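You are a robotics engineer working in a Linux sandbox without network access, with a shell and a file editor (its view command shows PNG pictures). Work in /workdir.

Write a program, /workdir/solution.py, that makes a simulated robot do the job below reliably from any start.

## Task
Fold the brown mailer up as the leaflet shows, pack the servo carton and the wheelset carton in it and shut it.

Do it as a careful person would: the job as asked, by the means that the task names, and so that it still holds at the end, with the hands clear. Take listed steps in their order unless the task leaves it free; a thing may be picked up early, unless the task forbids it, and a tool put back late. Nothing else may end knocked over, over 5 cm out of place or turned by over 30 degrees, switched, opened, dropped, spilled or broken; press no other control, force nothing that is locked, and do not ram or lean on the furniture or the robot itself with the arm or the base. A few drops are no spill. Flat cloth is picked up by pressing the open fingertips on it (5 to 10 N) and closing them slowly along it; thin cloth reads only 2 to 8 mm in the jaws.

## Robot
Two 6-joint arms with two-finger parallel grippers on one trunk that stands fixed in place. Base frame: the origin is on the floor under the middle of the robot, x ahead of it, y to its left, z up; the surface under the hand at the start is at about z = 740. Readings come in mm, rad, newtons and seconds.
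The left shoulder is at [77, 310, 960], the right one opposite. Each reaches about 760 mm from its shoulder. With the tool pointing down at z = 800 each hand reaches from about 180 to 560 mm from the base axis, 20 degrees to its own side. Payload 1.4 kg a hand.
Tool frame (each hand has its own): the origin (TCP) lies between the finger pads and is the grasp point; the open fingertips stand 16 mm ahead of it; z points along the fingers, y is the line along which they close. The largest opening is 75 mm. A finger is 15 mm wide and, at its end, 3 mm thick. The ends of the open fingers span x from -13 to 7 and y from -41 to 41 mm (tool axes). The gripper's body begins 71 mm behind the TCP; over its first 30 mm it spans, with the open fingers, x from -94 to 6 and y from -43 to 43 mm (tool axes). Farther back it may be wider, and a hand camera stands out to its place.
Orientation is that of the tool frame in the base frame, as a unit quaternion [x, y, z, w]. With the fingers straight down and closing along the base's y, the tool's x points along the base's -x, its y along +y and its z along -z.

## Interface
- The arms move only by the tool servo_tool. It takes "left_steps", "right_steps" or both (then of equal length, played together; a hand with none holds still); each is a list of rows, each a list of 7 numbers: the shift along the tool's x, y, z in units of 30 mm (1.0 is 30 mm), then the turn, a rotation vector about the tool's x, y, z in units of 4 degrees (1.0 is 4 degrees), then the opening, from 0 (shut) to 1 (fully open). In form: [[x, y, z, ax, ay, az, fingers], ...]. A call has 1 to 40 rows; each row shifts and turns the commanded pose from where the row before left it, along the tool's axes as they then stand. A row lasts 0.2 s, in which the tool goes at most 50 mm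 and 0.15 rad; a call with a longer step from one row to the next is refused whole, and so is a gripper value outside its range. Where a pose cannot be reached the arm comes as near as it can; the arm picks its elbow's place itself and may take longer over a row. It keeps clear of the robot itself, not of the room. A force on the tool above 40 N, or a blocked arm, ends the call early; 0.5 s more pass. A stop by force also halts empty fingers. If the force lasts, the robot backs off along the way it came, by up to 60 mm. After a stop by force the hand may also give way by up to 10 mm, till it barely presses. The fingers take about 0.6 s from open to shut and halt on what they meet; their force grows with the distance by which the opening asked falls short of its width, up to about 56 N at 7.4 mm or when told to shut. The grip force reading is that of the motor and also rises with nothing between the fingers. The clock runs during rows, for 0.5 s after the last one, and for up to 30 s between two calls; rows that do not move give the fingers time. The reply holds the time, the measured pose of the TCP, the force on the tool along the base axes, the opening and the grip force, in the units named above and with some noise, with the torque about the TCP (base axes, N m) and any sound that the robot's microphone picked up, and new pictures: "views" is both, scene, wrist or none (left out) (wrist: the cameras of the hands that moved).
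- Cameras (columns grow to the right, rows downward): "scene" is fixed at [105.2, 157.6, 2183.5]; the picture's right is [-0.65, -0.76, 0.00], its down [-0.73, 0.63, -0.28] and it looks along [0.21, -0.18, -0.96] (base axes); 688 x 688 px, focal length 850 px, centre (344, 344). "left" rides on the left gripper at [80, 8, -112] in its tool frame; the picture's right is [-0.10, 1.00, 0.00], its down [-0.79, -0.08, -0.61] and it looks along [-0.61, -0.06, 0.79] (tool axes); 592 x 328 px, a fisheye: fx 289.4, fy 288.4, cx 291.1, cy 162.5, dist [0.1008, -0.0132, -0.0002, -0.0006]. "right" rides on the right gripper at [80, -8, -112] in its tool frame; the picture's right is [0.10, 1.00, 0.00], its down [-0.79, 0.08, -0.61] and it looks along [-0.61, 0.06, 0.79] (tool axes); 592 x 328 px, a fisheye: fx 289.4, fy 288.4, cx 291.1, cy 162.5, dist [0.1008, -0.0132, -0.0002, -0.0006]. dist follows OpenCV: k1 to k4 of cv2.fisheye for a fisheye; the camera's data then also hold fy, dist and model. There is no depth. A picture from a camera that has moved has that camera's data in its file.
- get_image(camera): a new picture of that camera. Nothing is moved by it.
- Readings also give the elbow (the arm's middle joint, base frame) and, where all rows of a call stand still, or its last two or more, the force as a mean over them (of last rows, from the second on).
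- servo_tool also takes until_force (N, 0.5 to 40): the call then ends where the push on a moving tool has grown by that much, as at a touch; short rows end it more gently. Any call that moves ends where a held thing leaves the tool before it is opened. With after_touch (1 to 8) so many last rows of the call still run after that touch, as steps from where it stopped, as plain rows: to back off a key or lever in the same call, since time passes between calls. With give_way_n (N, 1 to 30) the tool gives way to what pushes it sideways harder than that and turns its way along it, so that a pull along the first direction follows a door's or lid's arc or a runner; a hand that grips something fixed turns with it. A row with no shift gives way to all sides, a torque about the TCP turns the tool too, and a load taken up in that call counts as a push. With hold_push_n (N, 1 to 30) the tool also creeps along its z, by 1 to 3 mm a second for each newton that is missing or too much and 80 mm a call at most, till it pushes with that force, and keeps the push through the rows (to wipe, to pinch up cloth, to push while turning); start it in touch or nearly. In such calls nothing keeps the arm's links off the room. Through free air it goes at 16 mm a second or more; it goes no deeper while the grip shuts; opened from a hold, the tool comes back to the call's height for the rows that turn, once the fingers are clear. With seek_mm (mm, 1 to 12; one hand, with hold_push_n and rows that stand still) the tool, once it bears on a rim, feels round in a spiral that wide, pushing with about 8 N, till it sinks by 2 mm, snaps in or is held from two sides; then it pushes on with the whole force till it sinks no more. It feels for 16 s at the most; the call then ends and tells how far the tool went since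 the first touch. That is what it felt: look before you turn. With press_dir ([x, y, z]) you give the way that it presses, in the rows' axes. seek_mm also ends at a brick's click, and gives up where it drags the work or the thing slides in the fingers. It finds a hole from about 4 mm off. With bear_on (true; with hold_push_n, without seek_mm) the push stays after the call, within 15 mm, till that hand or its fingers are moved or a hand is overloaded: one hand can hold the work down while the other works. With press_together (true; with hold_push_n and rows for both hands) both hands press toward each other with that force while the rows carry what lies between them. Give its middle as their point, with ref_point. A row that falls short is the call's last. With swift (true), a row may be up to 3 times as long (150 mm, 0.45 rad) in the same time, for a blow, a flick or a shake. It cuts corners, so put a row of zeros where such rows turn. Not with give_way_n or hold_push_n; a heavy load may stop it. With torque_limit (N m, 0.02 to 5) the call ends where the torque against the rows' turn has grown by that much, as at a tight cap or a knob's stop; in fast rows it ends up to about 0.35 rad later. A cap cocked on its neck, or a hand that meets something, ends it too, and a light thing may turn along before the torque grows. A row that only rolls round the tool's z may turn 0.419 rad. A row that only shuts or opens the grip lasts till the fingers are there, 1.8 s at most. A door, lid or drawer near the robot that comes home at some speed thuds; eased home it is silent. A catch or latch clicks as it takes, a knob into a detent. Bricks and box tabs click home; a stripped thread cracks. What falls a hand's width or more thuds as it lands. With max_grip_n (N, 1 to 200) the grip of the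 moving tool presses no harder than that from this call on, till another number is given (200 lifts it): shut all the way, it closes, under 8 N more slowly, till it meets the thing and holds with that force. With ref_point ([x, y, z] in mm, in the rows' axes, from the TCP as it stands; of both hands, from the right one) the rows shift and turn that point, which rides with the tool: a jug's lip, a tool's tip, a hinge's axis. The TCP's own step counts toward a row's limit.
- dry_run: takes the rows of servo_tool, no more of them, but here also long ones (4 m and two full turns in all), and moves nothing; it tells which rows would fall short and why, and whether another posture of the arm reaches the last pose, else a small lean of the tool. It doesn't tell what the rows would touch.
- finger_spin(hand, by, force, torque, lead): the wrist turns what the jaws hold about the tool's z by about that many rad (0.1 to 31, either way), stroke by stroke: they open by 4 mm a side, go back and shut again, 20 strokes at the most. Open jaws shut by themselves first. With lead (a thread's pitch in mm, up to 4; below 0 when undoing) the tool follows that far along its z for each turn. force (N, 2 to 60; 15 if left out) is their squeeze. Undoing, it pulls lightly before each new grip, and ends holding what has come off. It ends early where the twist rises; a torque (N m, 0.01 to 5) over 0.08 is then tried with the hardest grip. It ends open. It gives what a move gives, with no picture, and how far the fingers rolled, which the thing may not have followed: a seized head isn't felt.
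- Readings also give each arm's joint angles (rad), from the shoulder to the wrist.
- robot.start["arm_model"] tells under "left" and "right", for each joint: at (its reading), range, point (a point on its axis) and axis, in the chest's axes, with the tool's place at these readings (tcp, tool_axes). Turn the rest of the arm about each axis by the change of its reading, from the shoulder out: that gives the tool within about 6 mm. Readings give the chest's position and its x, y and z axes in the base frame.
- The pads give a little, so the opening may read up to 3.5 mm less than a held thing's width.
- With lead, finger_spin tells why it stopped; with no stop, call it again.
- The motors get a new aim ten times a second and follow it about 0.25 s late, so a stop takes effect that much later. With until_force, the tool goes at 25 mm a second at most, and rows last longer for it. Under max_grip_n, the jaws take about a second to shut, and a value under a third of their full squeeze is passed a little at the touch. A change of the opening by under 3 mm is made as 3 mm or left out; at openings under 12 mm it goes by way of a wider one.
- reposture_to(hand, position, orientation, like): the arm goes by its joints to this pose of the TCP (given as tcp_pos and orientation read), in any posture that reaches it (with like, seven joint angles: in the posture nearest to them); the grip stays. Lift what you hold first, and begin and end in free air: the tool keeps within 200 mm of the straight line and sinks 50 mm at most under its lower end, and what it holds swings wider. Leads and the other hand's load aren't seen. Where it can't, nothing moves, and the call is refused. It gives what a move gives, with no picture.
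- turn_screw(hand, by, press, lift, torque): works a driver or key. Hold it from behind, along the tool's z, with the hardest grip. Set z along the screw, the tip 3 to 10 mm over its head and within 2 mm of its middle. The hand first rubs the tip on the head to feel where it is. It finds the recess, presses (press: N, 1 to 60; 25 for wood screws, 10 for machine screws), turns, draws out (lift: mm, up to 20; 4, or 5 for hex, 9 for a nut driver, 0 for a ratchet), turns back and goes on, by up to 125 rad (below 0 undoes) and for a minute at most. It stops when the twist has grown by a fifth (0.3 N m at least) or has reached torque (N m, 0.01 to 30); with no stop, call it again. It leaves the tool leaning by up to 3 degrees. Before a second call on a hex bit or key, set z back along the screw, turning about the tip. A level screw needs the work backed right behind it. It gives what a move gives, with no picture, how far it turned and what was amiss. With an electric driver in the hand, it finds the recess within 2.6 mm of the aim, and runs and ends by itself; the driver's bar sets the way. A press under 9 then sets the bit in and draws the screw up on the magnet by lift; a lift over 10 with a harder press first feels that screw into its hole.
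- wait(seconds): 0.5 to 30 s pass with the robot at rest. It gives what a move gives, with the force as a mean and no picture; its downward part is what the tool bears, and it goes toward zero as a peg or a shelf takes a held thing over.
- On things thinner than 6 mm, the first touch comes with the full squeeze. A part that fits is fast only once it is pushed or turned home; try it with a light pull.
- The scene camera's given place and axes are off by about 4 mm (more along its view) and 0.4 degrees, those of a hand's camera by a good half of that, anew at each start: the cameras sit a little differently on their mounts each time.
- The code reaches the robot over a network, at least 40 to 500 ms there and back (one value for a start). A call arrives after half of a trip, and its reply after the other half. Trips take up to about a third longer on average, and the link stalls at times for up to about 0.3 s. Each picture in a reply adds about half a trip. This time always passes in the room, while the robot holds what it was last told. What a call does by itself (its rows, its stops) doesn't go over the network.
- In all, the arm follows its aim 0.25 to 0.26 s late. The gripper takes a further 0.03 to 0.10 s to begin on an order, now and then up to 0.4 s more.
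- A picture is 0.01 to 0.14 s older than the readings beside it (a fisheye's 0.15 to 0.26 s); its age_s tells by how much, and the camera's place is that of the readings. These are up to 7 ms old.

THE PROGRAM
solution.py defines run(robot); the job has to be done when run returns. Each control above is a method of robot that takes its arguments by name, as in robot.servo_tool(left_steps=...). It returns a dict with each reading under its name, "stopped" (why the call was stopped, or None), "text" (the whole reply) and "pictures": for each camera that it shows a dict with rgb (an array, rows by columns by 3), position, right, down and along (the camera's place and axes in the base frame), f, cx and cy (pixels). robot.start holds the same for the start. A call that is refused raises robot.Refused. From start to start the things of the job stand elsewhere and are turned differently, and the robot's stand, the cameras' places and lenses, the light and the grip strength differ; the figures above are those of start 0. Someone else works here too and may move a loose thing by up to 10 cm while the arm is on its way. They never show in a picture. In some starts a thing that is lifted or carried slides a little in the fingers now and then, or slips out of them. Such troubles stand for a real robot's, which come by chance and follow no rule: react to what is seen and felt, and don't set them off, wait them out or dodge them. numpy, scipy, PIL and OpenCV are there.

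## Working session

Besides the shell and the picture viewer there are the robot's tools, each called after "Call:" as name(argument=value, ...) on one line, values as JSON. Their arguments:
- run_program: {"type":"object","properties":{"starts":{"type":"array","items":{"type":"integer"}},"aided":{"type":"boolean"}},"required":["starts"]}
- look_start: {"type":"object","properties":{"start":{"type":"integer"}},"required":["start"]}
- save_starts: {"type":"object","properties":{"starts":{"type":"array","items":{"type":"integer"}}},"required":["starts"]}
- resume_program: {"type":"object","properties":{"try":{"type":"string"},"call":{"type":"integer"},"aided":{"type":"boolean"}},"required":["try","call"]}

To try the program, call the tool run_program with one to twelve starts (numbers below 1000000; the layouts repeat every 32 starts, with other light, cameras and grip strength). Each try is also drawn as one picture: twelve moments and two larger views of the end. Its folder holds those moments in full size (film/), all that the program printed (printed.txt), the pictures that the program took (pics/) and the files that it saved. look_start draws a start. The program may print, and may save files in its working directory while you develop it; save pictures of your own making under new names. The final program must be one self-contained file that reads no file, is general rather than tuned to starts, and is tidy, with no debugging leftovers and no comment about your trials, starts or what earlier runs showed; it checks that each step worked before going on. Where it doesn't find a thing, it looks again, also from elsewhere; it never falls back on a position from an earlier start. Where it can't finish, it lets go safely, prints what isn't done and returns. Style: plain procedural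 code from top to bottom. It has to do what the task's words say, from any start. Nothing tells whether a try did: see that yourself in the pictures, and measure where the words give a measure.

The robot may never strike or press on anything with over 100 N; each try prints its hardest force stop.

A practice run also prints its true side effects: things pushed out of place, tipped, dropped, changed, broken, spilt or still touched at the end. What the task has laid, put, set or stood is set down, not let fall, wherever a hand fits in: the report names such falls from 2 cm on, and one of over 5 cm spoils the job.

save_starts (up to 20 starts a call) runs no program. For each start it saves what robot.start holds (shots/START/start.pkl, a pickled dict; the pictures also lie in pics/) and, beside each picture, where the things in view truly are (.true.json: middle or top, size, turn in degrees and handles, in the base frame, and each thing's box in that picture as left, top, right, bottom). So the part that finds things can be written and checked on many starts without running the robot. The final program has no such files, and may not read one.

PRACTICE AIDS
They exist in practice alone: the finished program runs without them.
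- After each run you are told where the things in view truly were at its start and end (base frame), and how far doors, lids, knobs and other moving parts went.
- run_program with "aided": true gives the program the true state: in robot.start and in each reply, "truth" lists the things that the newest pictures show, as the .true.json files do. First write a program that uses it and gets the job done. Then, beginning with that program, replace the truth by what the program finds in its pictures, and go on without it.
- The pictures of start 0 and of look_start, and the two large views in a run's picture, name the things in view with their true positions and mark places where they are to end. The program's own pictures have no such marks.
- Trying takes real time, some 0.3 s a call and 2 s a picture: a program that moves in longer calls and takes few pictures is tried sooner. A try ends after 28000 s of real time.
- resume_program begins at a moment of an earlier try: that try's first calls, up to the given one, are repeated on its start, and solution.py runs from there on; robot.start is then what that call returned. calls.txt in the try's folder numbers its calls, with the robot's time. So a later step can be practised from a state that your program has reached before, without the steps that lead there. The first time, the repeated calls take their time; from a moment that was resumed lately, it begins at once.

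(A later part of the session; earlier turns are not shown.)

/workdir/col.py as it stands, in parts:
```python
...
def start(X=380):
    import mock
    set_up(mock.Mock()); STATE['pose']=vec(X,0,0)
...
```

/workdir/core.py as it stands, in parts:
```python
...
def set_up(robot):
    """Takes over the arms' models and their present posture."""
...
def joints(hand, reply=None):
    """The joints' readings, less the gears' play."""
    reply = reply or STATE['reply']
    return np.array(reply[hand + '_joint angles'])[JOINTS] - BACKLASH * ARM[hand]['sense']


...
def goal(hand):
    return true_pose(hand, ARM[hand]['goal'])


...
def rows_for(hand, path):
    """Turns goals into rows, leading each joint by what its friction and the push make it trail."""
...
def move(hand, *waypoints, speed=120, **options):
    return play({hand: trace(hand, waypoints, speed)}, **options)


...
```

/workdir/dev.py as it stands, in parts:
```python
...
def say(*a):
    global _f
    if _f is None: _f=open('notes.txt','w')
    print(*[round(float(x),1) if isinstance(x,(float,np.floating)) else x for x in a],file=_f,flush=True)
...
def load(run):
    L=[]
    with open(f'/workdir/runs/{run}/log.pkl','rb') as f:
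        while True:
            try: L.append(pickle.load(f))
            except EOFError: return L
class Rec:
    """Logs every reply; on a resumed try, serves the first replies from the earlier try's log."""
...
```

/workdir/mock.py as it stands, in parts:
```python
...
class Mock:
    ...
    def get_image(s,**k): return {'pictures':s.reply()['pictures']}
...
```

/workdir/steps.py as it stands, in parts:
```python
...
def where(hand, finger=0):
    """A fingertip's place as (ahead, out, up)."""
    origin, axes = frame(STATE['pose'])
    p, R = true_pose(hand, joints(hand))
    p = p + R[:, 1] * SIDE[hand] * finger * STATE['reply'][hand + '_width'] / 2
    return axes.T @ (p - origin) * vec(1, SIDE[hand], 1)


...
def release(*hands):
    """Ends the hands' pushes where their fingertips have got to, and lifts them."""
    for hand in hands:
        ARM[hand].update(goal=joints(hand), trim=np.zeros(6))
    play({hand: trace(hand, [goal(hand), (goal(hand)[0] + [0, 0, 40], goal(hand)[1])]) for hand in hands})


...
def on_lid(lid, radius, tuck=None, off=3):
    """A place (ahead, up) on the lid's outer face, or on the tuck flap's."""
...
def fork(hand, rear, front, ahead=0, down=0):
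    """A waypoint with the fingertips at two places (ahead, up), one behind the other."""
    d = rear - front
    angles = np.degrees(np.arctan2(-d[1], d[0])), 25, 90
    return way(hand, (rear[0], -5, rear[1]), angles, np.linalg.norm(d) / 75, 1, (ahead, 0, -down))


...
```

Call:
resume_program(try="081_start5027", call=582, aided=true)

```text
start 5027: the program ran to its end; ended at 1141 s after 3 calls; force stops 0; side effects: swap box lid is still touched; swap box left roll is still touched; picture: runs/083_start5027/film.png
truly, at the start (base frame, mm): brown mailer middle [495.0, 23.0, 741.0], turned -131.0 degrees; servo carton middle [496.0, 303.0, 750.0], turned -28.0 degrees; brown mailer inside top [498.0, 20.0, 743.0], turned -131.0 degrees; wheelset carton middle [497.0, -322.0, 749.0], turned -42.0 degrees; brown mailer left front ear middle [502.0, 161.0, 741.0], turned to -0.0 degrees (shut 90.0, open 0.0); brown mailer right inner wall middle [369.0, -122.0, 741.0], turned to 0.0 degrees (shut 90.0, open 0.0)
truly, at the end (base frame, mm): brown mailer left wall top middle [428.0, 82.0, 806.0], turned to 94.0 degrees (shut 90.0, open 0.0); brown mailer left outer wall middle [428.0, 85.0, 774.0], turned to 90.3 degrees (shut 90.0, open 0.0); brown mailer left inner wall middle [428.0, 79.0, 774.0], turned to 86.3 degrees (shut 90.0, open 0.0); brown mailer lid middle [427.0, -3.0, 804.0], turned to 91.3 degrees (shut 90.0, open 0.0); brown mailer front wall middle [372.0, -2.0, 774.0], turned to 89.2 degrees (shut 90.0, open 0.0); brown mailer tuck flap middle [375.0, -2.0, 773.0], turned to 88.3 degrees (shut 90.0, open 0.0); brown mailer right wall top middle [425.0, -88.0, 807.0], turned to 87.2 degrees (shut 90.0, open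 0.0); brown mailer right lid wing middle [427.0, -78.0, 780.0], turned to 94.6 degrees (shut 90.0, open 0.0); brown mailer right front ear middle [395.0, -87.0, 773.0], turned to 89.5 degrees (shut 90.0, open 0.0); brown mailer right inner wall middle [425.0, -84.0, 775.0], turned to 92.2 degrees (shut 90.0, open 0.0); brown mailer right outer wall middle [425.0, -91.0, 774.0], turned to 89.6 degrees (shut 90.0, open 0.0); brown mailer back wall middle [480.0, -4.0, 774.0], turned to 91.2 degrees (shut 90.0, open 0.0); mailer leaflet middle [872.0, 35.0, 873.0], turned -84.0 degrees
truly, parts that move: brown mailer left front ear turns from 90 (shut) to 0 (open) degrees: -0 at the start, -7.1 to 150.7 on the way, 89.9 at the end; brown mailer right inner wall turns from 90 (shut) to 0 (open) degrees: 0 at the start, 0 to 111.4 on the way, 92.2 at the end; brown mailer front wall turns from 90 (shut) to 0 (open) degrees: 0 at the start, -0.1 to 138.4 on the way, 89.2 at the end; brown mailer right front ear turns from 90 (shut) to 0 (open) degrees: -0 at the start, -7.1 to 149.5 on the way, 89.5 at the end; brown mailer right outer wall turns from 90 (shut) to 0 (open) degrees: -0 at the start, -0 to 90.4 on the way, 89.6 at the end; brown mailer right wall top turns from 90 (shut) to 0 (open) degrees: 0 at the start, 0 to 88.5 on the way, 87.2 at the end; brown mailer left outer wall turns from 90 (shut) to 0 (open) degrees: -0 at the start, -0 to 90.4 on the way, 90.3 at the end; brown mailer back wall turns from 90 (shut) to 0 (open) degrees: -0 at the start, -0 to 138.3 on the way, 91.2 at the end
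es': 'turns', 'axis': [1.0, -0.02, 0.0], 'pivot': [428.0, 85.0, 807.0], 'now': 94.0, 'shut_open': [90.0, 0.0]}, {'name': 'brown mailer left outer wall', 'centre': [428.0, 85.0, 774.0], 'moves': 'turns', 'axis': [1.0, -0.02, 0.0], 'pivot': [428.0, 86.0, 741.0], 'now': 90.3, 'shut_open': [90.0, 0.0]}, {'name': 'brown mailer left inner wall', 'centre': [428.0, 79.0, 774.0], 'handles': [[428.0, 79.0, 750.0]], 'moves': 'turns', 'axis': [1.0, -0.02, 0.0], 'pivot': [428.0, 78.0, 806.0], 'now': 86.3, 'shut_open': [90.0, 0.0]}, {'name': 'brown mailer lid', 'centre': [427.0, -3.0, 804.0], 'moves': 'turns', 'axis': [-0.02, -1.0, 0.0], 'pivot': [479.0, -4.0, 806.0], 'now': 91.3, 'shut_open': [90.0, 0.0]}, {'name': 'brown mailer front wall', 'centre': [372.0, -2.0, 774.0], 'moves': 'turns', 'axis': [0.02, 1.0, 0.0], 'pivot': [373.0, -2.0, 741.0], 'now': 89.2, 'shut_open': [90.0, 0.0]}, {'name': 'brown mailer tuck flap', 'centre': [375.0, -2.0, 773.0], 'handles': [[375.0, -2.0, 752.0]], 'moves': 'turns', 'axis': [-0.02, -1.0, 0.0], 'pivot': [375.0, -2.0, 802.0], 'now': 88.3, 'shut_open': [90.0, 0.0]}, {'name': 'brown mailer right wall top', 'centre': [425.0, -88.0, 807.0], 'moves': 'turns', 'axis': [-1.0, 0.02, 0.0], 'pivot': [425.0, -91.0, 807.0], 'now': 87.2, 'shut_open': [90.0, 0.0]}, {'name': 'brown mailer right lid wing', 'centre': [427.0, -78.0, 780.0], 'handles': [[417.0, -76.0, 756.0]], 'moves': 'turns', 'axis': [1.0, -0.02, 0.04], 'pivot': [427.0, -80.0, 804.0], 'now': 94.6, 'shut_open': [90.0, 0.0]}, {'name': 'brown mailer right front ear', 'centre': [395.0, -87.0, 773.0], 'handles': [[413.0, -88.0, 769.0]], 'moves': 'turns', 'axis': [-0.01, 0.0, 1.0], 'pivot': [371.0, -87.0, 775.0], 'now': 89.5, 'shut_open': [90.0, 0.0]}, {'name': 'brown mailer right inner wall', 'centre':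 [425.0, -84.0, 775.0], 'handles': [[425.0, -84.0, 751.0]], 'moves': 'turns', 'axis': [-1.0, 0.02, 0.0], 'pivot': [425.0, -85.0, 807.0], 'now': 92.2, 'shut_open': [90.0, 0.0]}, {'name': 'brown mailer right outer wall', 'centre': [425.0, -91.0, 774.0], 'moves': 'turns', 'axis': [-1.0, 0.02, 0.0], 'pivot': [425.0, -91.0, 741.0], 'now': 89.6, 'shut_open': [90.0, 0.0]}, {'name': 'brown mailer back wall', 'centre': [480.0, -4.0, 774.0], 'moves': 'turns', 'axis': [-0.02, -1.0, 0.0], 'pivot': [481.0, -4.0, 741.0], 'now': 91.2, 'shut_open': [90.0, 0.0]}, {'name': 'mailer leaflet', 'centre': [872.0, 35.0, 873.0], 'size': [420.0, 193.0, 265.0], 'yaw': -84.0, 'tilt': 0, 'foot_top_z': [740.0, 1005.0]}]
```

```bash
cd /workdir && ls runs/083_start5027 runs/083_start5027/pics; head -c 2500 runs/083_start5027/printed.txt; python3 -c "
from PIL import Image
import glob
fs=sorted(glob.glob('runs/083_start5027/pics/*.png'))
print(fs)
l=[f for f in fs if 'left' in f][-1]; r=[f for f in fs if 'right' in f][-1]
im=Image.new('RGB',(1184,1312))
im.paste(Image.open(l).resize((1184,656),Image.LANCZOS),(0,0)); im.paste(Image.open(r).resize((1184,656),Image.LANCZOS),(0,656)); im.save('v/a.png')"
```

```text
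runs/083_start5027:
calls.txt
film
film.png
pics
printed.txt
solution.py

runs/083_start5027/pics:
641_left.json
641_left.png
642_right.json
642_right.png
643_scene.json
643_scene.png
t: 1140.2
left_tcp_pos: [424.3, 87.3, 820.4]
left_orientation: [0.015, 0.923, -0.374, 0.087]
left_contact_force: [0.2, -0.2, 18.0]
left_torque: [-0.06, -0.04, 0.04]
left_width: 0.0
left_grip_force: 39.0
left_joint angles: [0.244, 0.613, 0.0, 1.901, 0.209, 0.88, 0.365]
left_elbow: [227.0, 258.0, 1176.0]
right_tcp_pos: [380.8, -7.4, 829.6]
right_orientation: [-0.665, 0.712, 0.21, 0.084]
right_contact_force: [-4.7, -3.0, 2.6]
right_torque: [-0.06, -0.2, -0.05]
right_width: 68.0
right_grip_force: 0.3
right_joint angles: [0.644, 0.721, 0.0, 1.449, 0.84, 1.133, -0.829]
right_elbow: [215.0, -182.9, 1158.0]
right joints allow a turn about the tool's z of: [2.967, -1.222]
chest position: [-0.3, -0.2, 960.1]
chest axes: [[1.0, 0.0, 0.0002], [0.0, 1.0, 0.0001], [-0.0002, -0.0001, 1.0]]
taken
[{'name': 'brown mailer left wall top', 'centre': [428.0, 82.0, 806.0], 'moves': 'turns', 'axis': [1.0, -0.02, 0.0], 'pivot': [428.0, 85.0, 807.0], 'now': 94.0, 'shut_open': [90.0, 0.0]}, {'name': 'brown mailer left outer wall', 'centre': [428.0, 85.0, 774.0], 'moves': 'turns', 'axis': [1.0, -0.02, 0.0], 'pivot': [428.0, 86.0, 741.0], 'now': 90.3, 'shut_open': [90.0, 0.0]}, {'name': 'brown mailer left inner wall', 'centre': [428.0, 79.0, 774.0], 'handles': [[428.0, 79.0, 750.0]], 'moves': 'turns', 'axis': [1.0, -0.02, 0.0], 'pivot': [428.0, 78.0, 806.0], 'now': 86.3, 'shut_open': [90.0, 0.0]}, {'name': 'brown mailer lid', 'centre': [427.0, -3.0, 804.0], 'moves': 'turns', 'axis': [-0.02, -1.0, 0.0], 'pivot': [479.0, -4.0, 806.0], 'now': 91.3, 'shut_open': [90.0, 0.0]}, {'name': 'brown mailer front wall', 'centre':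 [372.0, -2.0, 774.0], 'moves': 'turns', 'axis': [0.02, 1.0, 0.0], 'pivot': [373.0, -2.0, 741.0], 'now': 89.2, 'shut_open': [90.0, 0.0]}, {'name': 'brown mailer tuck flap', 'centre': [375.0, -2.0, 773.0], 'handles': [[375.0, -2.0, 752.0]], 'moves': 'turns', 'axis': [-0.02, -1.0, 0.0], 'pivot': [375.0, -2.0, 802.0], 'now': 88.3, 'shut_open': [90.0, 0.0]}, {'name': 'brown mailer right wall top', 'centre': [425.0, -88.0, 807.0], 'moves': 'turns', 'axis': [-1.0, 0.02, 0.0], 'pivot': [425.0, -91.0, 807.0], 'now': 87.2, 'shut_open': [90.0, 0.0]}, {'name': 'brown mailer right lid wing', 'centre': [427.0, -78.0, 780.0], 'handles': [[417.0, -76.0, 756.0]], 'moves': 'turns', 'axis': [1.0, -0.02, 0.04], 'pivot': [427.0, -80.0, 804.0], 'now': 94.6, 'shut_open': [90.0, 0.0]}, {'name': 'brown mailer right front ear', 'centre': [395.0, -87.0, 773.0], 'handles': [[413.0, -88.0, 769.0]], ['runs/083_start5027/pics/641_left.png', 'runs/083_start5027/pics/642_right.png', 'runs/083_start5027/pics/643_scene.png']
```

View /workdir/v/a.png

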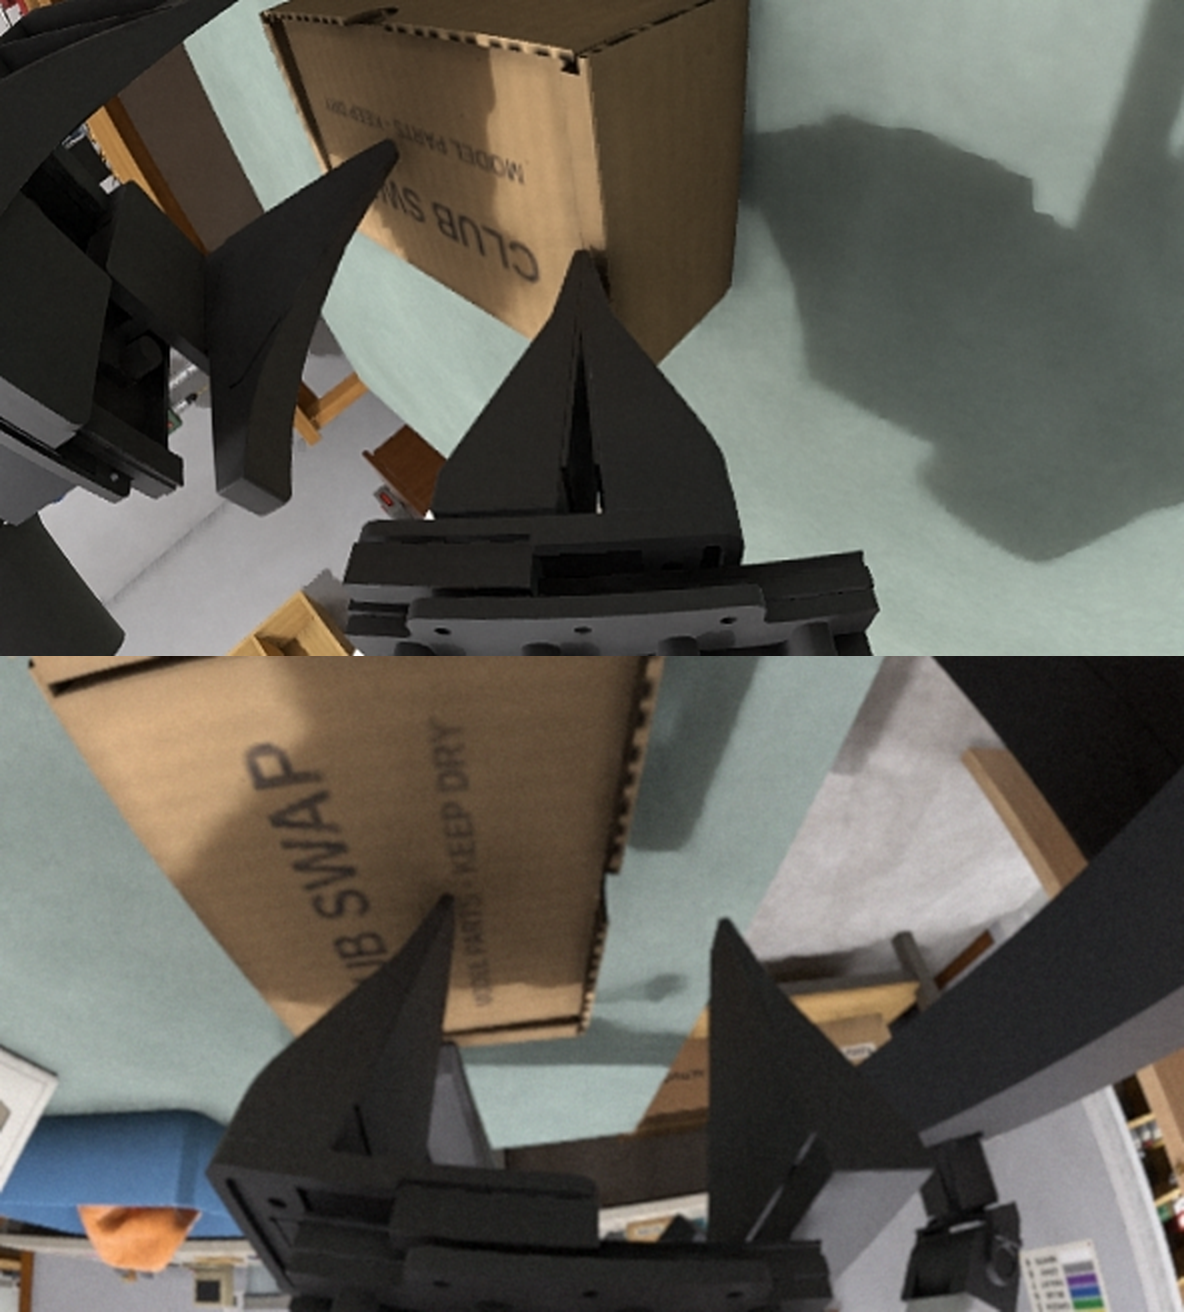

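```bash
cd /workdir && cat > solution.py <<'E'
def run(robot):
    for c in ('left', 'right', 'scene'):
        r = robot.get_image(camera=c)
    print(robot.start['text'][:900])
    print([(t['name'][13:], t['centre'], t.get('now')) for t in r.get('truth') if 'lid' in t['name'] or 'wall top' in t['name']])
E
```

```text
(no output)
```

Call:
resume_program(try="081_start5027", call=585, aided=true)

```text
start 5027: the program ran to its end; ended at 1155 s after 3 calls; force stops 0; side effects: swap box left roll is still touched; picture: runs/084_start5027/film.png
truly, at the start (base frame, mm): brown mailer middle [495.0, 23.0, 741.0], turned -131.0 degrees; servo carton middle [496.0, 303.0, 750.0], turned -28.0 degrees; brown mailer inside top [498.0, 20.0, 743.0], turned -131.0 degrees; wheelset carton middle [497.0, -322.0, 749.0], turned -42.0 degrees; brown mailer left front ear middle [502.0, 161.0, 741.0], turned to -0.0 degrees (shut 90.0, open 0.0); brown mailer right inner wall middle [369.0, -122.0, 741.0], turned to 0.0 degrees (shut 90.0, open 0.0)
truly, at the end (base frame, mm): brown mailer middle [416.0, 11.0, 758.0], turned -91.0 degrees; brown mailer left wall top middle [425.0, 88.0, 832.0], turned to 91.4 degrees (shut 90.0, open 0.0); brown mailer left outer wall middle [421.0, 95.0, 800.0], turned to 89.6 degrees (shut 90.0, open 0.0); brown mailer left inner wall middle [421.0, 88.0, 800.0], turned to 87.9 degrees (shut 90.0, open 0.0); brown mailer lid middle [424.0, 4.0, 820.0], turned to 91.5 degrees (shut 90.0, open 0.0); brown mailer front wall middle [366.0, 7.0, 797.0], turned to 89.3 degrees (shut 90.0, open 0.0); brown mailer tuck flap middle [369.0, 7.0, 796.0], turned to 88.1 degrees (shut 90.0, open 0.0); brown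 mailer back wall middle [473.0, 7.0, 784.0], turned to 91.0 degrees (shut 90.0, open 0.0); brown mailer right wall top middle [423.0, -81.0, 813.0], turned to 87.2 degrees (shut 90.0, open 0.0); brown mailer right front ear middle [389.0, -77.0, 783.0], turned to 89.5 degrees (shut 90.0, open 0.0); brown mailer right lid wing middle [421.0, -68.0, 788.0], turned to 94.6 degrees (shut 90.0, open 0.0); brown mailer right inner wall middle [419.0, -74.0, 782.0], turned to 92.2 degrees (shut 90.0, open 0.0); brown mailer right outer wall middle [419.0, -81.0, 780.0], turned to 89.6 degrees (shut 90.0, open 0.0); mailer leaflet middle [872.0, 35.0, 873.0], turned -84.0 degrees
truly, parts that move: brown mailer left front ear turns from 90 (shut) to 0 (open) degrees: -0 at the start, -0 to -0 on the way, -0 at the end; brown mailer right inner wall turns from 90 (shut) to 0 (open) degrees: 0 at the start, 0 to 92.2 on the way, 92.2 at the end; brown mailer left wall top turns from 90 (shut) to 0 (open) degrees: 94 at the start, 91.4 to 94 on the way, 91.4 at the end; brown mailer left lid wing turns from 90 (shut) to 0 (open) degrees: 95.7 at the start, 95.7 to 95.7 on the way, 95.7 at the end; brown mailer left outer wall turns from 90 (shut) to 0 (open) degrees: 90.3 at the start, 89.5 to 90.3 on the way, 89.6 at the end; brown mailer lid turns from 90 (shut) to 0 (open) degrees: 91.4 at the start, 91.4 to 91.5 on the way, 91.5 at the end; brown mailer front wall turns from 90 (shut) to 0 (open) degrees: 89.2 at the start, 89.2 to 89.3 on the way, 89.3 at the end; brown mailer tuck flap turns from 90 (shut) to 0 (open) degrees: 88.3 at the start, 88.1 to 88.3 on the way, 88.1 at the end
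t: 1153.4
left_tcp_pos: [424.6, 92.0, 853.2]
left_orientation: [0.019, 0.928, -0.362, 0.09]
left_contact_force: [-0.7, -0.2, -4.3]
left_torque: [0.11, -0.14, 0.02]
left_width: 0.0
left_grip_force: 39.4
left_joint angles: [0.241, 0.532, 0.0, 1.861, 0.342, 0.902, 0.344]
left_elbow: [209.0, 263.0, 1188.0]
right_tcp_pos: [364.2, -3.6, 904.5]
right_orientation: [-0.659, 0.709, 0.238, 0.076]
right_contact_force: [0.4, -0.5, -2.8]
right_torque: [0.06, -0.06, 0.05]
right_width: 70.7
right_grip_force: 0.0
right_joint angles: [0.653, 0.623, 0.0, 1.316, 1.086, 1.079, -0.813]
right_elbow: [198.0, -193.9, 1174.0]
right joints allow a turn about the tool's z of: [2.967, -1.222]
chest position: [-0.1, -0.1, 960.1]
chest axes: [[1.0, 0.0, 0.0], [0.0, 1.0, 0.0], [0.0, 0.0, 1.0]]
[('left wall top', [425.0, 88.0, 832.0], 91.4), ('lid', [424.0, 4.0, 820.0], 91.5), ('right wall top', [423.0, -81.0, 813.0], 87.2), ('right lid wing', [421.0, -68.0, 788.0], 94.6)]
```

```bash
cd /workdir && cat > two.py <<'E'
from PIL import Image
import glob,sys
fs=sorted(glob.glob('runs/%s*/pics/*.png'%sys.argv[1]))
l=[f for f in fs if 'left' in f][-1]; r=[f for f in fs if 'right' in f][-1]
im=Image.new('RGB',(1184,1312))
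im.paste(Image.open(l).resize((1184,656),Image.LANCZOS),(0,0)); im.paste(Image.open(r).resize((1184,656),Image.LANCZOS),(0,656)); im.save('v/a.png')
E
python3 two.py 084; cat dev.py
```

```text
import pickle, os, json, time, copy, cv2, numpy as np
np.set_printoptions(precision=1,suppress=True,linewidth=220)
_f=None
def say(*a):
    global _f
    if _f is None: _f=open('notes.txt','w')
    print(*[round(float(x),1) if isinstance(x,(float,np.floating)) else x for x in a],file=_f,flush=True)
def pack(r):
    r=dict(r)
    if r.get('pictures'): r['pictures']={k:{**p,'rgb':cv2.imencode('.png',p['rgb'])[1]} for k,p in r['pictures'].items()}
    return r
def unpack(r):
    r=dict(r)
    if r.get('pictures'): r['pictures']={k:{**p,'rgb':cv2.imdecode(p['rgb'],1)} for k,p in r['pictures'].items()}
    return r
def load(run):
    L=[]
    with open(f'/workdir/runs/{run}/log.pkl','rb') as f:
        while True:
            try: L.append(pickle.load(f))
            except EOFError: return L
class Rec:
    """Logs every reply; on a resumed try, serves the first replies from the earlier try's log."""
    def __init__(s,robot,run=None,call=0,watch=False):
        s.r=robot; s.Refused=getattr(robot,'Refused',Exception); s.n=0; s.truth={}; s.watch=watch; s.seen={}
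        s.cache=load(run)[:call+1] if run and (robot is None or robot.start['t']>0) else []
        s.f=open('log.pkl','wb')
        s.start=unpack(s.cache[0][2]) if s.cache else robot.start
        s.note('start',{},s.start)
    def note(s,name,kw,r):
        pickle.dump((name,kw,pack(r)),s.f); s.f.flush()
        s.last=r
        if r.get('pictures'): s.fresh=set()
        for x in r.get('truth') or []:
            s.truth[x['name'].replace('brown mailer ','')]=x
            if r.get('pictures'): s.fresh.add(x['name'].replace('brown mailer ',''))
    def __getattr__(s,name):
        def call(**kw):
            s.n+=1
            if s.watch and name=='servo_tool' and any(not any(v[-1][:6]) for k,v in kw.items() if 'steps' in k): kw['views']=s.watch if isinstance(s.watch,str) else 'scene'
            if s.n<len(s.cache):
                if s.cache[s.n][0]!=name: say('!! cache mismatch',s.n,name)
                elif any(np.shape(kw[k])!=np.shape(s.cache[s.n][1].get(k)) or np.abs(np.array(kw[k])-s.cache[s.n][1][k]).max()>.02 for k in kw if 'steps' in k): say('!! cache differs',s.n)
                r=unpack(s.cache[s.n][2])
            else: r=getattr(s.r,name)(**kw)
            s.note(name,kw,r)
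            if s.watch and r.get('pictures'):
                f=s.folds(); ch={n:f[n] for n in f if abs(f[n]-s.seen.get(n,f[n]))>1.0}
                s.seen={**f,**s.seen,**ch}
                if ch: say(s.n,'~',' '.join(f"{''.join(w[0] for w in n.split()).upper()}={v:.0f}" for n,v in ch.items()))
            if r.get('stopped'): say('!! stopped',s.n,r['stopped'][:110])
            known=[l for l in r.get('text','').split('\n') if l and not l.startswith(('t:','left_','right_','chest','left joints','right joints','truth','stops so far','taken')) and 'stopped in row' not in l]
            if known and known!=['taken']: say('   >>',s.n,known)
            return r
        return call
    def angles(s):
        ab=lambda n:''.join(w[0] for w in n.split()).upper() if ' ' in n else n
        return ' '.join(f"{ab(n)}={x['now']:.1f}" for n,x in sorted(s.truth.items()) if 'now' in x and n in s.fresh and abs(x['now'])>1.5)
    def pose(s):
        m=s.truth['brown mailer']; return np.array([*m['centre'][:2],(m['yaw']+270)%360-180])
    def folds(s):
        return {n:x['now'] for n,x in s.truth.items() if 'now' in x}
def force(hand):
    """Tip force (mailer frame) from the joints' deflection, less friction; the wrist counts most."""
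    import core
    arm=core.ARM[hand]; q=np.array(core.STATE['reply'][hand+'_joint angles'])[core.JOINTS]
    p,R,axes,points=core.nominal_pose(hand,q,True); J=np.cross(axes,p+R@core.TIP-points)/1000
    tau=(arm['aim']-q-arm['sense']*core.FRICTION)*core.STIFFNESS; w=1/(core.FRICTION*core.STIFFNESS)
    F=np.linalg.lstsq(J*w[:,None],tau*w,rcond=None)[0]
    return core.frame(core.STATE['pose'])[1].T@F*np.array([1,core.SIDE[hand],1])
```

View /workdir/v/a.png

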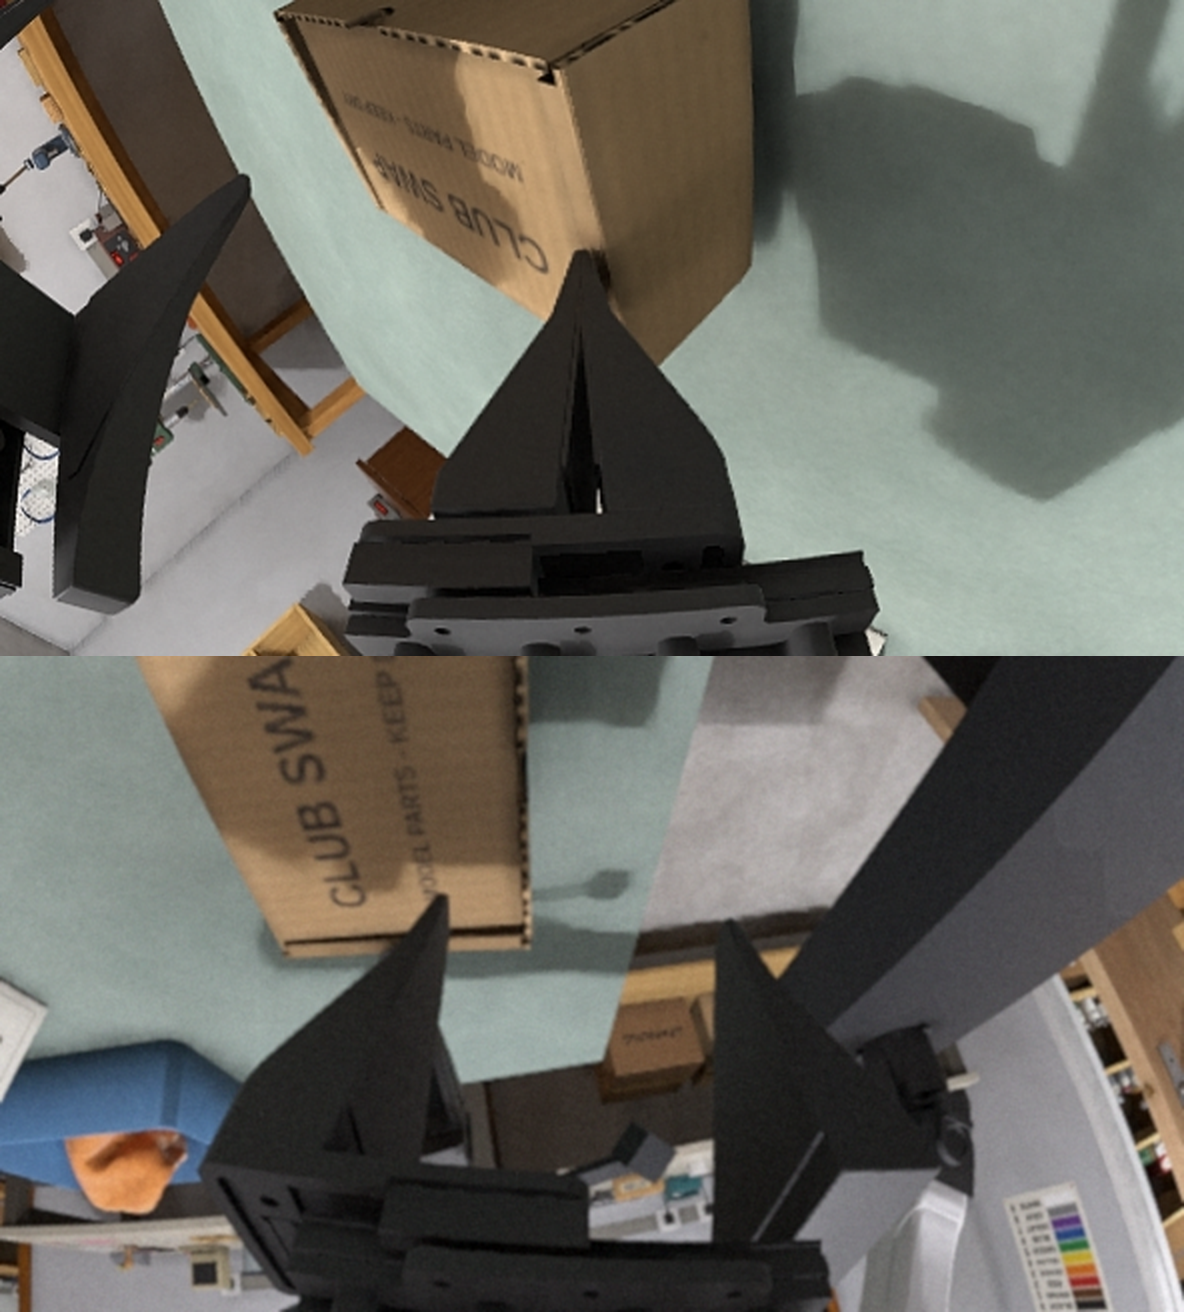

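```bash
cd /workdir && cat > t_free.py <<'E'
import sys; sys.path.insert(0,'/workdir')
import steps
from steps import *
from dev import Rec, say
class End(Exception): pass
def state(tag):
    rb=STATE['robot']; r=rb.get_image(camera='scene')
    say(tag, [(t['name'][13:], t['centre']) for t in r.get('truth') if t['name'].endswith(('lid','wall top'))], where('left'), STATE['reply']['left_contact_force'], STATE['reply']['left_width'], tip('left')-goal('left')[0])
def make(variant):
    def press_lid(hand):
        other=OTHER[hand]
        for lid, up in ((80, 82), (90, 84)):
            move(hand, fork(hand, on_lid(lid, 74), vec(-86, up), -1, 4), speed=40)
        variant(hand, other)
        state('after release')
        p, R = goal(hand)
        move(hand, (p, R), (p + [0, 0, 8], R, .95), (p + [-10, 0, 70], R), speed=50)
        state('after lift')
        raise End()
    def run(robot):
        steps.press_lid=press_lid
        try: steps.run(Rec(robot,'082_start5027',538))
        except End: pass
        print(open('notes.txt').read()[-900:])
    return run
def A(hand, other):
    ARM[other].update(goal=joints(other), trim=np.zeros(6))
    p, R = goal(other)
    move(other, (p, R), (p - 40*R[:,2], R), speed=60)
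def B(hand, other):
    ARM[other].update(goal=joints(other), trim=np.zeros(6))
    p, R = goal(other)
    move(other, (p, R), (p, R, .2), rest=3)
    move(other, (p - 40*R[:,2], R), speed=60)
def C(hand, other):
    ARM[other].update(goal=joints(other), trim=np.zeros(6))
    p, R = goal(other)
    move(other, (p, R), (p + [0, 30, 5], R), (p + [0, 40, 30], R), speed=60)
def O(hand, other):
    release(other)
E
echo "import sys; sys.path.insert(0,'/workdir')
import t_free
run=t_free.make(t_free.A)" > solution.py
```

```text
(no output)
```

Call:
resume_program(try="081_start5027", call=582, aided=true)

```text
start 5027: the program crashed; ended at 1140 s after 0 calls; force stops 0; side effects: swap box lid is still touched; swap box left roll is still touched; picture: runs/085_start5027/film.png
truly, at the start (base frame, mm): brown mailer middle [495.0, 23.0, 741.0], turned -131.0 degrees; servo carton middle [496.0, 303.0, 750.0], turned -28.0 degrees; brown mailer inside top [498.0, 20.0, 743.0], turned -131.0 degrees; wheelset carton middle [497.0, -322.0, 749.0], turned -42.0 degrees; brown mailer left front ear middle [502.0, 161.0, 741.0], turned to -0.0 degrees (shut 90.0, open 0.0); brown mailer right inner wall middle [369.0, -122.0, 741.0], turned to 0.0 degrees (shut 90.0, open 0.0)
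truly, at the end (base frame, mm): servo carton middle [425.0, 22.0, 753.0], turned -1.0 degrees; wheelset carton middle [425.0, -30.0, 752.0], turned -2.0 degrees; brown mailer left wall top middle [428.0, 82.0, 806.0], turned to 94.0 degrees (shut 90.0, open 0.0); brown mailer left lid wing middle [429.0, 72.0, 780.0], turned to 95.7 degrees (shut 90.0, open 0.0); brown mailer left outer wall middle [428.0, 85.0, 774.0], turned to 90.3 degrees (shut 90.0, open 0.0); brown mailer left inner wall middle [428.0, 79.0, 774.0], turned to 86.3 degrees (shut 90.0, open 0.0); brown mailer lid middle [427.0, -3.0, 804.0], turned to 91.3 degrees (shut 90.0, open 0.0); brown mailer front wall middle [372.0, -2.0, 774.0], turned to 89.2 degrees (shut 90.0, open 0.0); brown mailer tuck flap middle [375.0, -2.0, 773.0], turned to 88.3 degrees (shut 90.0, open 0.0); brown mailer right wall top middle [425.0, -88.0, 807.0], turned to 87.2 degrees (shut 90.0, open 0.0); brown mailer right lid wing middle [427.0, -78.0, 780.0], turned to 94.6 degrees (shut 90.0, open 0.0); brown mailer right front ear middle [395.0, -87.0, 773.0], turned to 89.5 degrees (shut 90.0, open 0.0); brown mailer right inner wall middle [425.0, -84.0, 775.0], turned to 92.2 degrees (shut 90.0, open 0.0); brown mailer right outer wall middle [425.0, -91.0, 774.0], turned to 89.6 degrees (shut 90.0, open 0.0); brown mailer back wall middle [480.0, -4.0, 774.0], turned to 91.2 degrees (shut 90.0, open 0.0); mailer leaflet middle [872.0, 35.0, 873.0], turned -84.0 degrees
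truly, parts that move: brown mailer left front ear turns from 90 (shut) to 0 (open) degrees: -0 at the start, -0 to -0 on the way, -0 at the end; brown mailer right inner wall turns from 90 (shut) to 0 (open) degrees: 0 at the start, 0 to 92.2 on the way, 92.2 at the end; brown mailer left wall top turns from 90 (shut) to 0 (open) degrees: 94 at the start, 94 to 94 on the way, 94 at the end; brown mailer left lid wing turns from 90 (shut) to 0 (open) degrees: 95.7 at the start, 95.7 to 95.7 on the way, 95.7 at the end; brown mailer left outer wall turns from 90 (shut) to 0 (open) degrees: 90.3 at the start, 90.3 to 90.3 on the way, 90.3 at the end; brown mailer lid turns from 90 (shut) to 0 (open) degrees: 91.4 at the start, 91.3 to 91.4 on the way, 91.3 at the end; brown mailer front wall turns from 90 (shut) to 0 (open) degrees: 89.2 at the start, 89.2 to 89.2 on the way, 89.2 at the end; brown mailer tuck flap turns from 90 (shut) to 0 (open) degrees: 88.3 at the start, 88.3 to 88.3 on the way, 88.3 at the end
Traceback (most recent call last):
  File "/workdir/t_free.py", line 22, in run
    try: steps.run(Rec(robot,'082_start5027',538))
                   ~~~^^^^^^^^^^^^^^^^^^^^^^^^^^^
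  File "/workdir/dev.py", line 26, in __init__
    s.cache=load(run)[:call+1] if run and (robot is None or robot.start['t']>0) else []
            ~~~~^^^^^
  File "/workdir/dev.py", line 18, in load
    with open(f'/workdir/runs/{run}/log.pkl','rb') as f:
         ~~~~^^^^^^^^^^^^^^^^^^^^^^^^^^^^^^^^^^^^^
FileNotFoundError: [Errno 2] No such file or directory: '/workdir/runs/082_start5027/log.pkl'
```

Call:
save_starts(starts=[5027])

```text
shots/5027: start.pkl, pics/000_scene.true.json, pics/000_right.true.json, pics/000_left.true.json
```

```bash
cd /workdir && python3 - <<'E'
s=open('t_free.py').read()
a=s.index('def make'); b=s.index('def A(')
s=s[:a]+'''def make(variant):
    def run(robot):
        import pickle
        rb=Rec(robot); live=rb.start
        rb.start=pickle.load(open('/workdir/shots/5027/start.pkl','rb'))
        set_up(rb); STATE['reply']=live; STATE['pose']=vec(420,-5,0)
        for h,push in (('left',vec(0,-1.3,-18)),('right',vec(-1,0,-4))):
            q=joints(h); ARM[h].update(goal=q,aim=q,grip=live[h+'_width']/75)
            rows_for(h,[(q,ARM[h]['grip'],push)])
        hand,other='right','left'
        variant(hand, other)
        state('after release')
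        p, R = goal(hand)
        move(hand, (p, R), (p + [0, 0, 8], R, .95), (p + [-10, 0, 70], R), speed=50)
        state('after lift')
        print(open('notes.txt').read()[-900:])
    return run
'''+s[b:]
open('t_free.py','w').write(s)
E
```

```text
(no output)
```

Call:
resume_program(try="081_start5027", call=582, aided=true)

```text
start 5027: the program ran to its end; ended at 1148 s after 4 calls; force stops 0; side effects: swap box left roll is still touched; picture: runs/087_start5027/film.png
truly, at the start (base frame, mm): brown mailer middle [495.0, 23.0, 741.0], turned -131.0 degrees; servo carton middle [496.0, 303.0, 750.0], turned -28.0 degrees; brown mailer inside top [498.0, 20.0, 743.0], turned -131.0 degrees; wheelset carton middle [497.0, -322.0, 749.0], turned -42.0 degrees; brown mailer left front ear middle [502.0, 161.0, 741.0], turned to -0.0 degrees (shut 90.0, open 0.0); brown mailer right inner wall middle [369.0, -122.0, 741.0], turned to 0.0 degrees (shut 90.0, open 0.0)
truly, at the end (base frame, mm): servo carton middle [408.0, 54.0, 767.0], turned 0.0 degrees; wheelset carton middle [408.0, 3.0, 763.0], turned -1.0 degrees; brown mailer left wall top middle [418.0, 113.0, 822.0], turned to 92.8 degrees (shut 90.0, open 0.0); brown mailer left lid wing middle [415.0, 103.0, 796.0], turned to 95.7 degrees (shut 90.0, open 0.0); brown mailer left outer wall middle [413.0, 118.0, 790.0], turned to 89.6 degrees (shut 90.0, open 0.0); brown mailer left inner wall middle [413.0, 110.0, 790.0], turned to 86.6 degrees (shut 90.0, open 0.0); brown mailer lid middle [417.0, 28.0, 816.0], turned to 91.5 degrees (shut 90.0, open 0.0); brown mailer right wall top middle [416.0, -58.0, 814.0], turned to 87.2 degrees (shut 90.0, open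 0.0); brown mailer front wall middle [358.0, 29.0, 794.0], turned to 89.3 degrees (shut 90.0, open 0.0); brown mailer tuck flap middle [361.0, 29.0, 792.0], turned to 88.1 degrees (shut 90.0, open 0.0); brown mailer back wall middle [465.0, 29.0, 778.0], turned to 91.0 degrees (shut 90.0, open 0.0); brown mailer right front ear middle [381.0, -56.0, 785.0], turned to 89.5 degrees (shut 90.0, open 0.0); brown mailer right lid wing middle [414.0, -46.0, 788.0], turned to 94.6 degrees (shut 90.0, open 0.0); brown mailer right inner wall middle [411.0, -52.0, 783.0], turned to 92.2 degrees (shut 90.0, open 0.0); brown mailer right outer wall middle [411.0, -59.0, 782.0], turned to 89.6 degrees (shut 90.0, open 0.0)
truly, parts that move: brown mailer left front ear turns from 90 (shut) to 0 (open) degrees: -0 at the start, -0 to -0 on the way, -0 at the end; brown mailer right inner wall turns from 90 (shut) to 0 (open) degrees: 0 at the start, 0 to 92.2 on the way, 92.2 at the end; brown mailer left wall top turns from 90 (shut) to 0 (open) degrees: 94 at the start, 92.8 to 94 on the way, 92.8 at the end; brown mailer left lid wing turns from 90 (shut) to 0 (open) degrees: 95.7 at the start, 95.7 to 95.7 on the way, 95.7 at the end; brown mailer left outer wall turns from 90 (shut) to 0 (open) degrees: 90.3 at the start, 89.5 to 90.3 on the way, 89.6 at the end; brown mailer lid turns from 90 (shut) to 0 (open) degrees: 91.4 at the start, 91.4 to 91.5 on the way, 91.5 at the end; brown mailer front wall turns from 90 (shut) to 0 (open) degrees: 89.2 at the start, 89.2 to 89.3 on the way, 89.3 at the end; brown mailer tuck flap turns from 90 (shut) to 0 (open) degrees: 88.3 at the start, 88.1 to 88.3 on the way, 88.1 at the end
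after release [('left wall top', [420.0, 105.0, 819.0]), ('lid', [418.0, 20.0, 810.0]), ('right wall top', [414.0, -65.0, 807.0])] [  1.9 104.7  86.9] [6.1, -5.3, -6.1] 0.0 [  1.2  -4.6 -10.6]
after lift [('left wall top', [418.0, 113.0, 822.0]), ('lid', [417.0, 28.0, 816.0]), ('right wall top', [416.0, -58.0, 814.0])] [ -0.4 111.9  90.4] [6.0, -1.2, -4.2] 0.0 [-1.2  2.6 -7.1]
```

```bash
cd /workdir && sed -i 's/t_free.A/t_free.B/' solution.py
```

```text
(no output)
```

Call:
resume_program(try="081_start5027", call=582, aided=true)

```text
start 5027: the program ran to its end; ended at 1149 s after 5 calls; force stops 0; side effects: swap box left roll is still touched; picture: runs/088_start5027/film.png
truly, at the start (base frame, mm): brown mailer middle [495.0, 23.0, 741.0], turned -131.0 degrees; servo carton middle [496.0, 303.0, 750.0], turned -28.0 degrees; brown mailer inside top [498.0, 20.0, 743.0], turned -131.0 degrees; wheelset carton middle [497.0, -322.0, 749.0], turned -42.0 degrees; brown mailer left front ear middle [502.0, 161.0, 741.0], turned to -0.0 degrees (shut 90.0, open 0.0); brown mailer right inner wall middle [369.0, -122.0, 741.0], turned to 0.0 degrees (shut 90.0, open 0.0)
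truly, at the end (base frame, mm): servo carton middle [404.0, 56.0, 764.0], turned -1.0 degrees; wheelset carton middle [404.0, 4.0, 762.0], turned -2.0 degrees; brown mailer left wall top middle [416.0, 116.0, 817.0], turned to 92.7 degrees (shut 90.0, open 0.0); brown mailer left lid wing middle [413.0, 106.0, 791.0], turned to 95.7 degrees (shut 90.0, open 0.0); brown mailer left outer wall middle [410.0, 120.0, 786.0], turned to 89.6 degrees (shut 90.0, open 0.0); brown mailer left inner wall middle [410.0, 113.0, 786.0], turned to 86.7 degrees (shut 90.0, open 0.0); brown mailer lid middle [414.0, 31.0, 814.0], turned to 91.5 degrees (shut 90.0, open 0.0); brown mailer right wall top middle [412.0, -55.0, 815.0], turned to 87.2 degrees (shut 90.0, open 0.0); brown mailer front wall middle [355.0, 32.0, 793.0], turned to 89.3 degrees (shut 90.0, open 0.0); brown mailer tuck flap middle [358.0, 32.0, 791.0], turned to 88.1 degrees (shut 90.0, open 0.0); brown mailer back wall middle [461.0, 30.0, 775.0], turned to 91.0 degrees (shut 90.0, open 0.0); brown mailer right lid wing middle [410.0, -44.0, 789.0], turned to 94.6 degrees (shut 90.0, open 0.0); brown mailer right inner wall middle [407.0, -50.0, 784.0], turned to 92.2 degrees (shut 90.0, open 0.0); brown mailer right outer wall middle [407.0, -57.0, 783.0], turned to 89.6 degrees (shut 90.0, open 0.0)
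truly, parts that move: brown mailer left front ear turns from 90 (shut) to 0 (open) degrees: -0 at the start, -0 to -0 on the way, -0 at the end; brown mailer right inner wall turns from 90 (shut) to 0 (open) degrees: 0 at the start, 0 to 92.2 on the way, 92.2 at the end; brown mailer left wall top turns from 90 (shut) to 0 (open) degrees: 94 at the start, 92.7 to 94 on the way, 92.7 at the end; brown mailer left lid wing turns from 90 (shut) to 0 (open) degrees: 95.7 at the start, 95.7 to 95.7 on the way, 95.7 at the end; brown mailer left outer wall turns from 90 (shut) to 0 (open) degrees: 90.3 at the start, 89.5 to 90.3 on the way, 89.6 at the end; brown mailer lid turns from 90 (shut) to 0 (open) degrees: 91.4 at the start, 91.4 to 91.5 on the way, 91.5 at the end; brown mailer front wall turns from 90 (shut) to 0 (open) degrees: 89.2 at the start, 89.2 to 89.3 on the way, 89.3 at the end; brown mailer tuck flap turns from 90 (shut) to 0 (open) degrees: 88.3 at the start, 88.1 to 88.3 on the way, 88.1 at the end
after release [('left wall top', [420.0, 110.0, 816.0]), ('lid', [416.0, 25.0, 809.0]), ('right wall top', [413.0, -60.0, 807.0])] [  1.2 102.9  90. ] [6.1, -3.4, -5.1] 14.8 [ 0.5 -6.3 -7.5]
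after lift [('left wall top', [416.0, 116.0, 817.0]), ('lid', [414.0, 31.0, 814.0]), ('right wall top', [412.0, -55.0, 815.0])] [ -2.8 108.5  91.1] [5.0, -1.3, -2.9] 15.2 [-3.5 -0.8 -6.4]
```

```bash
cd /workdir && python3 - <<'E'
s=open('t_free.py').read()
s=s.replace("rb=STATE['robot']; r=rb.get_image(camera='scene')","rb=STATE['robot']; rb.get_image(camera='left'); rb.get_image(camera='right'); r=rb.get_image(camera='scene')")
s+='''
def D(hand, other):
    ARM[other].update(goal=joints(other), trim=np.zeros(6))
    p, R = goal(other)
    move(hand, (*goal(hand), ARM[hand]['grip'], vec(-1,0,-10)))
    move(other, (p, R), (p, R, .2), rest=3)
    state('open')
    move(other, (p, rx(-15)@R), speed=60)
    state('t15')
    move(other, (p, rx(-30)@R), speed=60)
    state('t30')
    move(other, (p+[0,10,15], rx(-30)@R), speed=60)
'''
open('t_free.py','w').write(s)
E
sed -i 's/t_free.B/t_free.D/' solution.py
```

```text
(no output)
```

Call:
resume_program(try="081_start5027", call=582, aided=true)

```text
start 5027: the program ran to its end; ended at 1159 s after 21 calls; force stops 0; side effects: none; picture: runs/089_start5027/film.png
truly, at the start (base frame, mm): brown mailer middle [495.0, 23.0, 741.0], turned -131.0 degrees; servo carton middle [496.0, 303.0, 750.0], turned -28.0 degrees; brown mailer inside top [498.0, 20.0, 743.0], turned -131.0 degrees; wheelset carton middle [497.0, -322.0, 749.0], turned -42.0 degrees; brown mailer left front ear middle [502.0, 161.0, 741.0], turned to -0.0 degrees (shut 90.0, open 0.0); brown mailer right inner wall middle [369.0, -122.0, 741.0], turned to 0.0 degrees (shut 90.0, open 0.0)
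truly, at the end (base frame, mm): brown mailer middle [426.0, -2.0, 741.0], turned -91.0 degrees; brown mailer left wall top middle [428.0, 83.0, 806.0], turned to 92.9 degrees (shut 90.0, open 0.0); brown mailer left outer wall middle [428.0, 86.0, 774.0], turned to 89.6 degrees (shut 90.0, open 0.0); brown mailer left inner wall middle [428.0, 79.0, 774.0], turned to 86.4 degrees (shut 90.0, open 0.0); brown mailer lid middle [427.0, -2.0, 804.0], turned to 91.5 degrees (shut 90.0, open 0.0); brown mailer tuck flap middle [375.0, -1.0, 773.0], turned to 88.1 degrees (shut 90.0, open 0.0); brown mailer front wall middle [372.0, -1.0, 774.0], turned to 89.3 degrees (shut 90.0, open 0.0); brown mailer back wall middle [480.0, -4.0, 774.0], turned to 91.0 degrees (shut 90.0, open 0.0); brown mailer right wall top middle [425.0, -88.0, 807.0], turned to 87.2 degrees (shut 90.0, open 0.0); brown mailer right lid wing middle [426.0, -78.0, 780.0], turned to 94.6 degrees (shut 90.0, open 0.0); brown mailer right front ear middle [394.0, -87.0, 773.0], turned to 89.5 degrees (shut 90.0, open 0.0); brown mailer right inner wall middle [425.0, -84.0, 775.0], turned to 92.2 degrees (shut 90.0, open 0.0); brown mailer right outer wall middle [425.0, -91.0, 774.0], turned to 89.6 degrees (shut 90.0, open 0.0); mailer leaflet middle [872.0, 35.0, 873.0], turned -84.0 degrees
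truly, parts that move: brown mailer left front ear turns from 90 (shut) to 0 (open) degrees: -0 at the start, -0 to -0 on the way, -0 at the end; brown mailer right inner wall turns from 90 (shut) to 0 (open) degrees: 0 at the start, 0 to 92.2 on the way, 92.2 at the end; brown mailer left wall top turns from 90 (shut) to 0 (open) degrees: 94 at the start, 92.9 to 94 on the way, 92.9 at the end; brown mailer left lid wing turns from 90 (shut) to 0 (open) degrees: 95.7 at the start, 95.7 to 95.7 on the way, 95.7 at the end; brown mailer left outer wall turns from 90 (shut) to 0 (open) degrees: 90.3 at the start, 89.6 to 90.4 on the way, 89.6 at the end; brown mailer lid turns from 90 (shut) to 0 (open) degrees: 91.4 at the start, 91.4 to 91.5 on the way, 91.5 at the end; brown mailer front wall turns from 90 (shut) to 0 (open) degrees: 89.2 at the start, 89.2 to 89.3 on the way, 89.3 at the end; brown mailer tuck flap turns from 90 (shut) to 0 (open) degrees: 88.3 at the start, 88.1 to 88.3 on the way, 88.1 at the end
open [('left wall top', [428.0, 83.0, 806.0]), ('lid', [427.0, -3.0, 804.0]), ('right wall top', [425.0, -88.0, 807.0])] [ 8.3 76.2 79.9] [-0.7, -0.5, 3.0] 14.8 [ 1.6 -5.3 10.6]
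t15 [('left wall top', [428.0, 82.0, 806.0]), ('lid', [427.0, -3.0, 804.0]), ('right wall top', [425.0, -88.0, 807.0])] [ 6.  78.6 81.6] [0.1, 1.5, 6.5] 14.8 [-0.8 -2.9 12.3]
t30 [('left wall top', [428.0, 82.0, 806.0]), ('lid', [427.0, -3.0, 804.0]), ('right wall top', [425.0, -88.0, 807.0])] [ 2.  82.6 81.7] [0.3, 2.1, 6.5] 14.8 [-4.7  1.2 12.3]
after release [('left wall top', [428.0, 83.0, 806.0]), ('lid', [427.0, -3.0, 804.0]), ('right wall top', [425.0, -88.0, 807.0])] [ 0.1 91.1 83.9] [3.5, -2.4, -3.5] 14.8 [-6.6 -0.4 -0.4]
after lift [('left wall top', [428.0, 83.0, 806.0]), ('lid', [427.0, -2.0, 804.0]), ('right wall top', [425.0, -88.0, 807.0])] [-0.9 91.2 83.2] [3.6, -1.3, -3.3] 14.8 [-7.7 -0.2 -1.1]
```

```bash
cd /workdir && python3 - <<'E'
from PIL import Image
import glob
fs=sorted(glob.glob('runs/089*/pics/*left.png'))[-5:]
print(fs)
im=Image.new('RGB',(1500,1000))
for i,f in enumerate([glob.glob('runs/083*/pics/*left.png')[-1]]+fs):
    im.paste(Image.open(f).crop((241,80,341,180)).resize((500,500),Image.LANCZOS).point(lambda v:min(255,int(255*(v/255)**.6))),(500*(i%3),500*(i//3)))
im.save('v/a.png')
E
```

```text
['runs/089_start5027/pics/643_left.png', 'runs/089_start5027/pics/647_left.png', 'runs/089_start5027/pics/651_left.png', 'runs/089_start5027/pics/655_left.png', 'runs/089_start5027/pics/659_left.png']
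```

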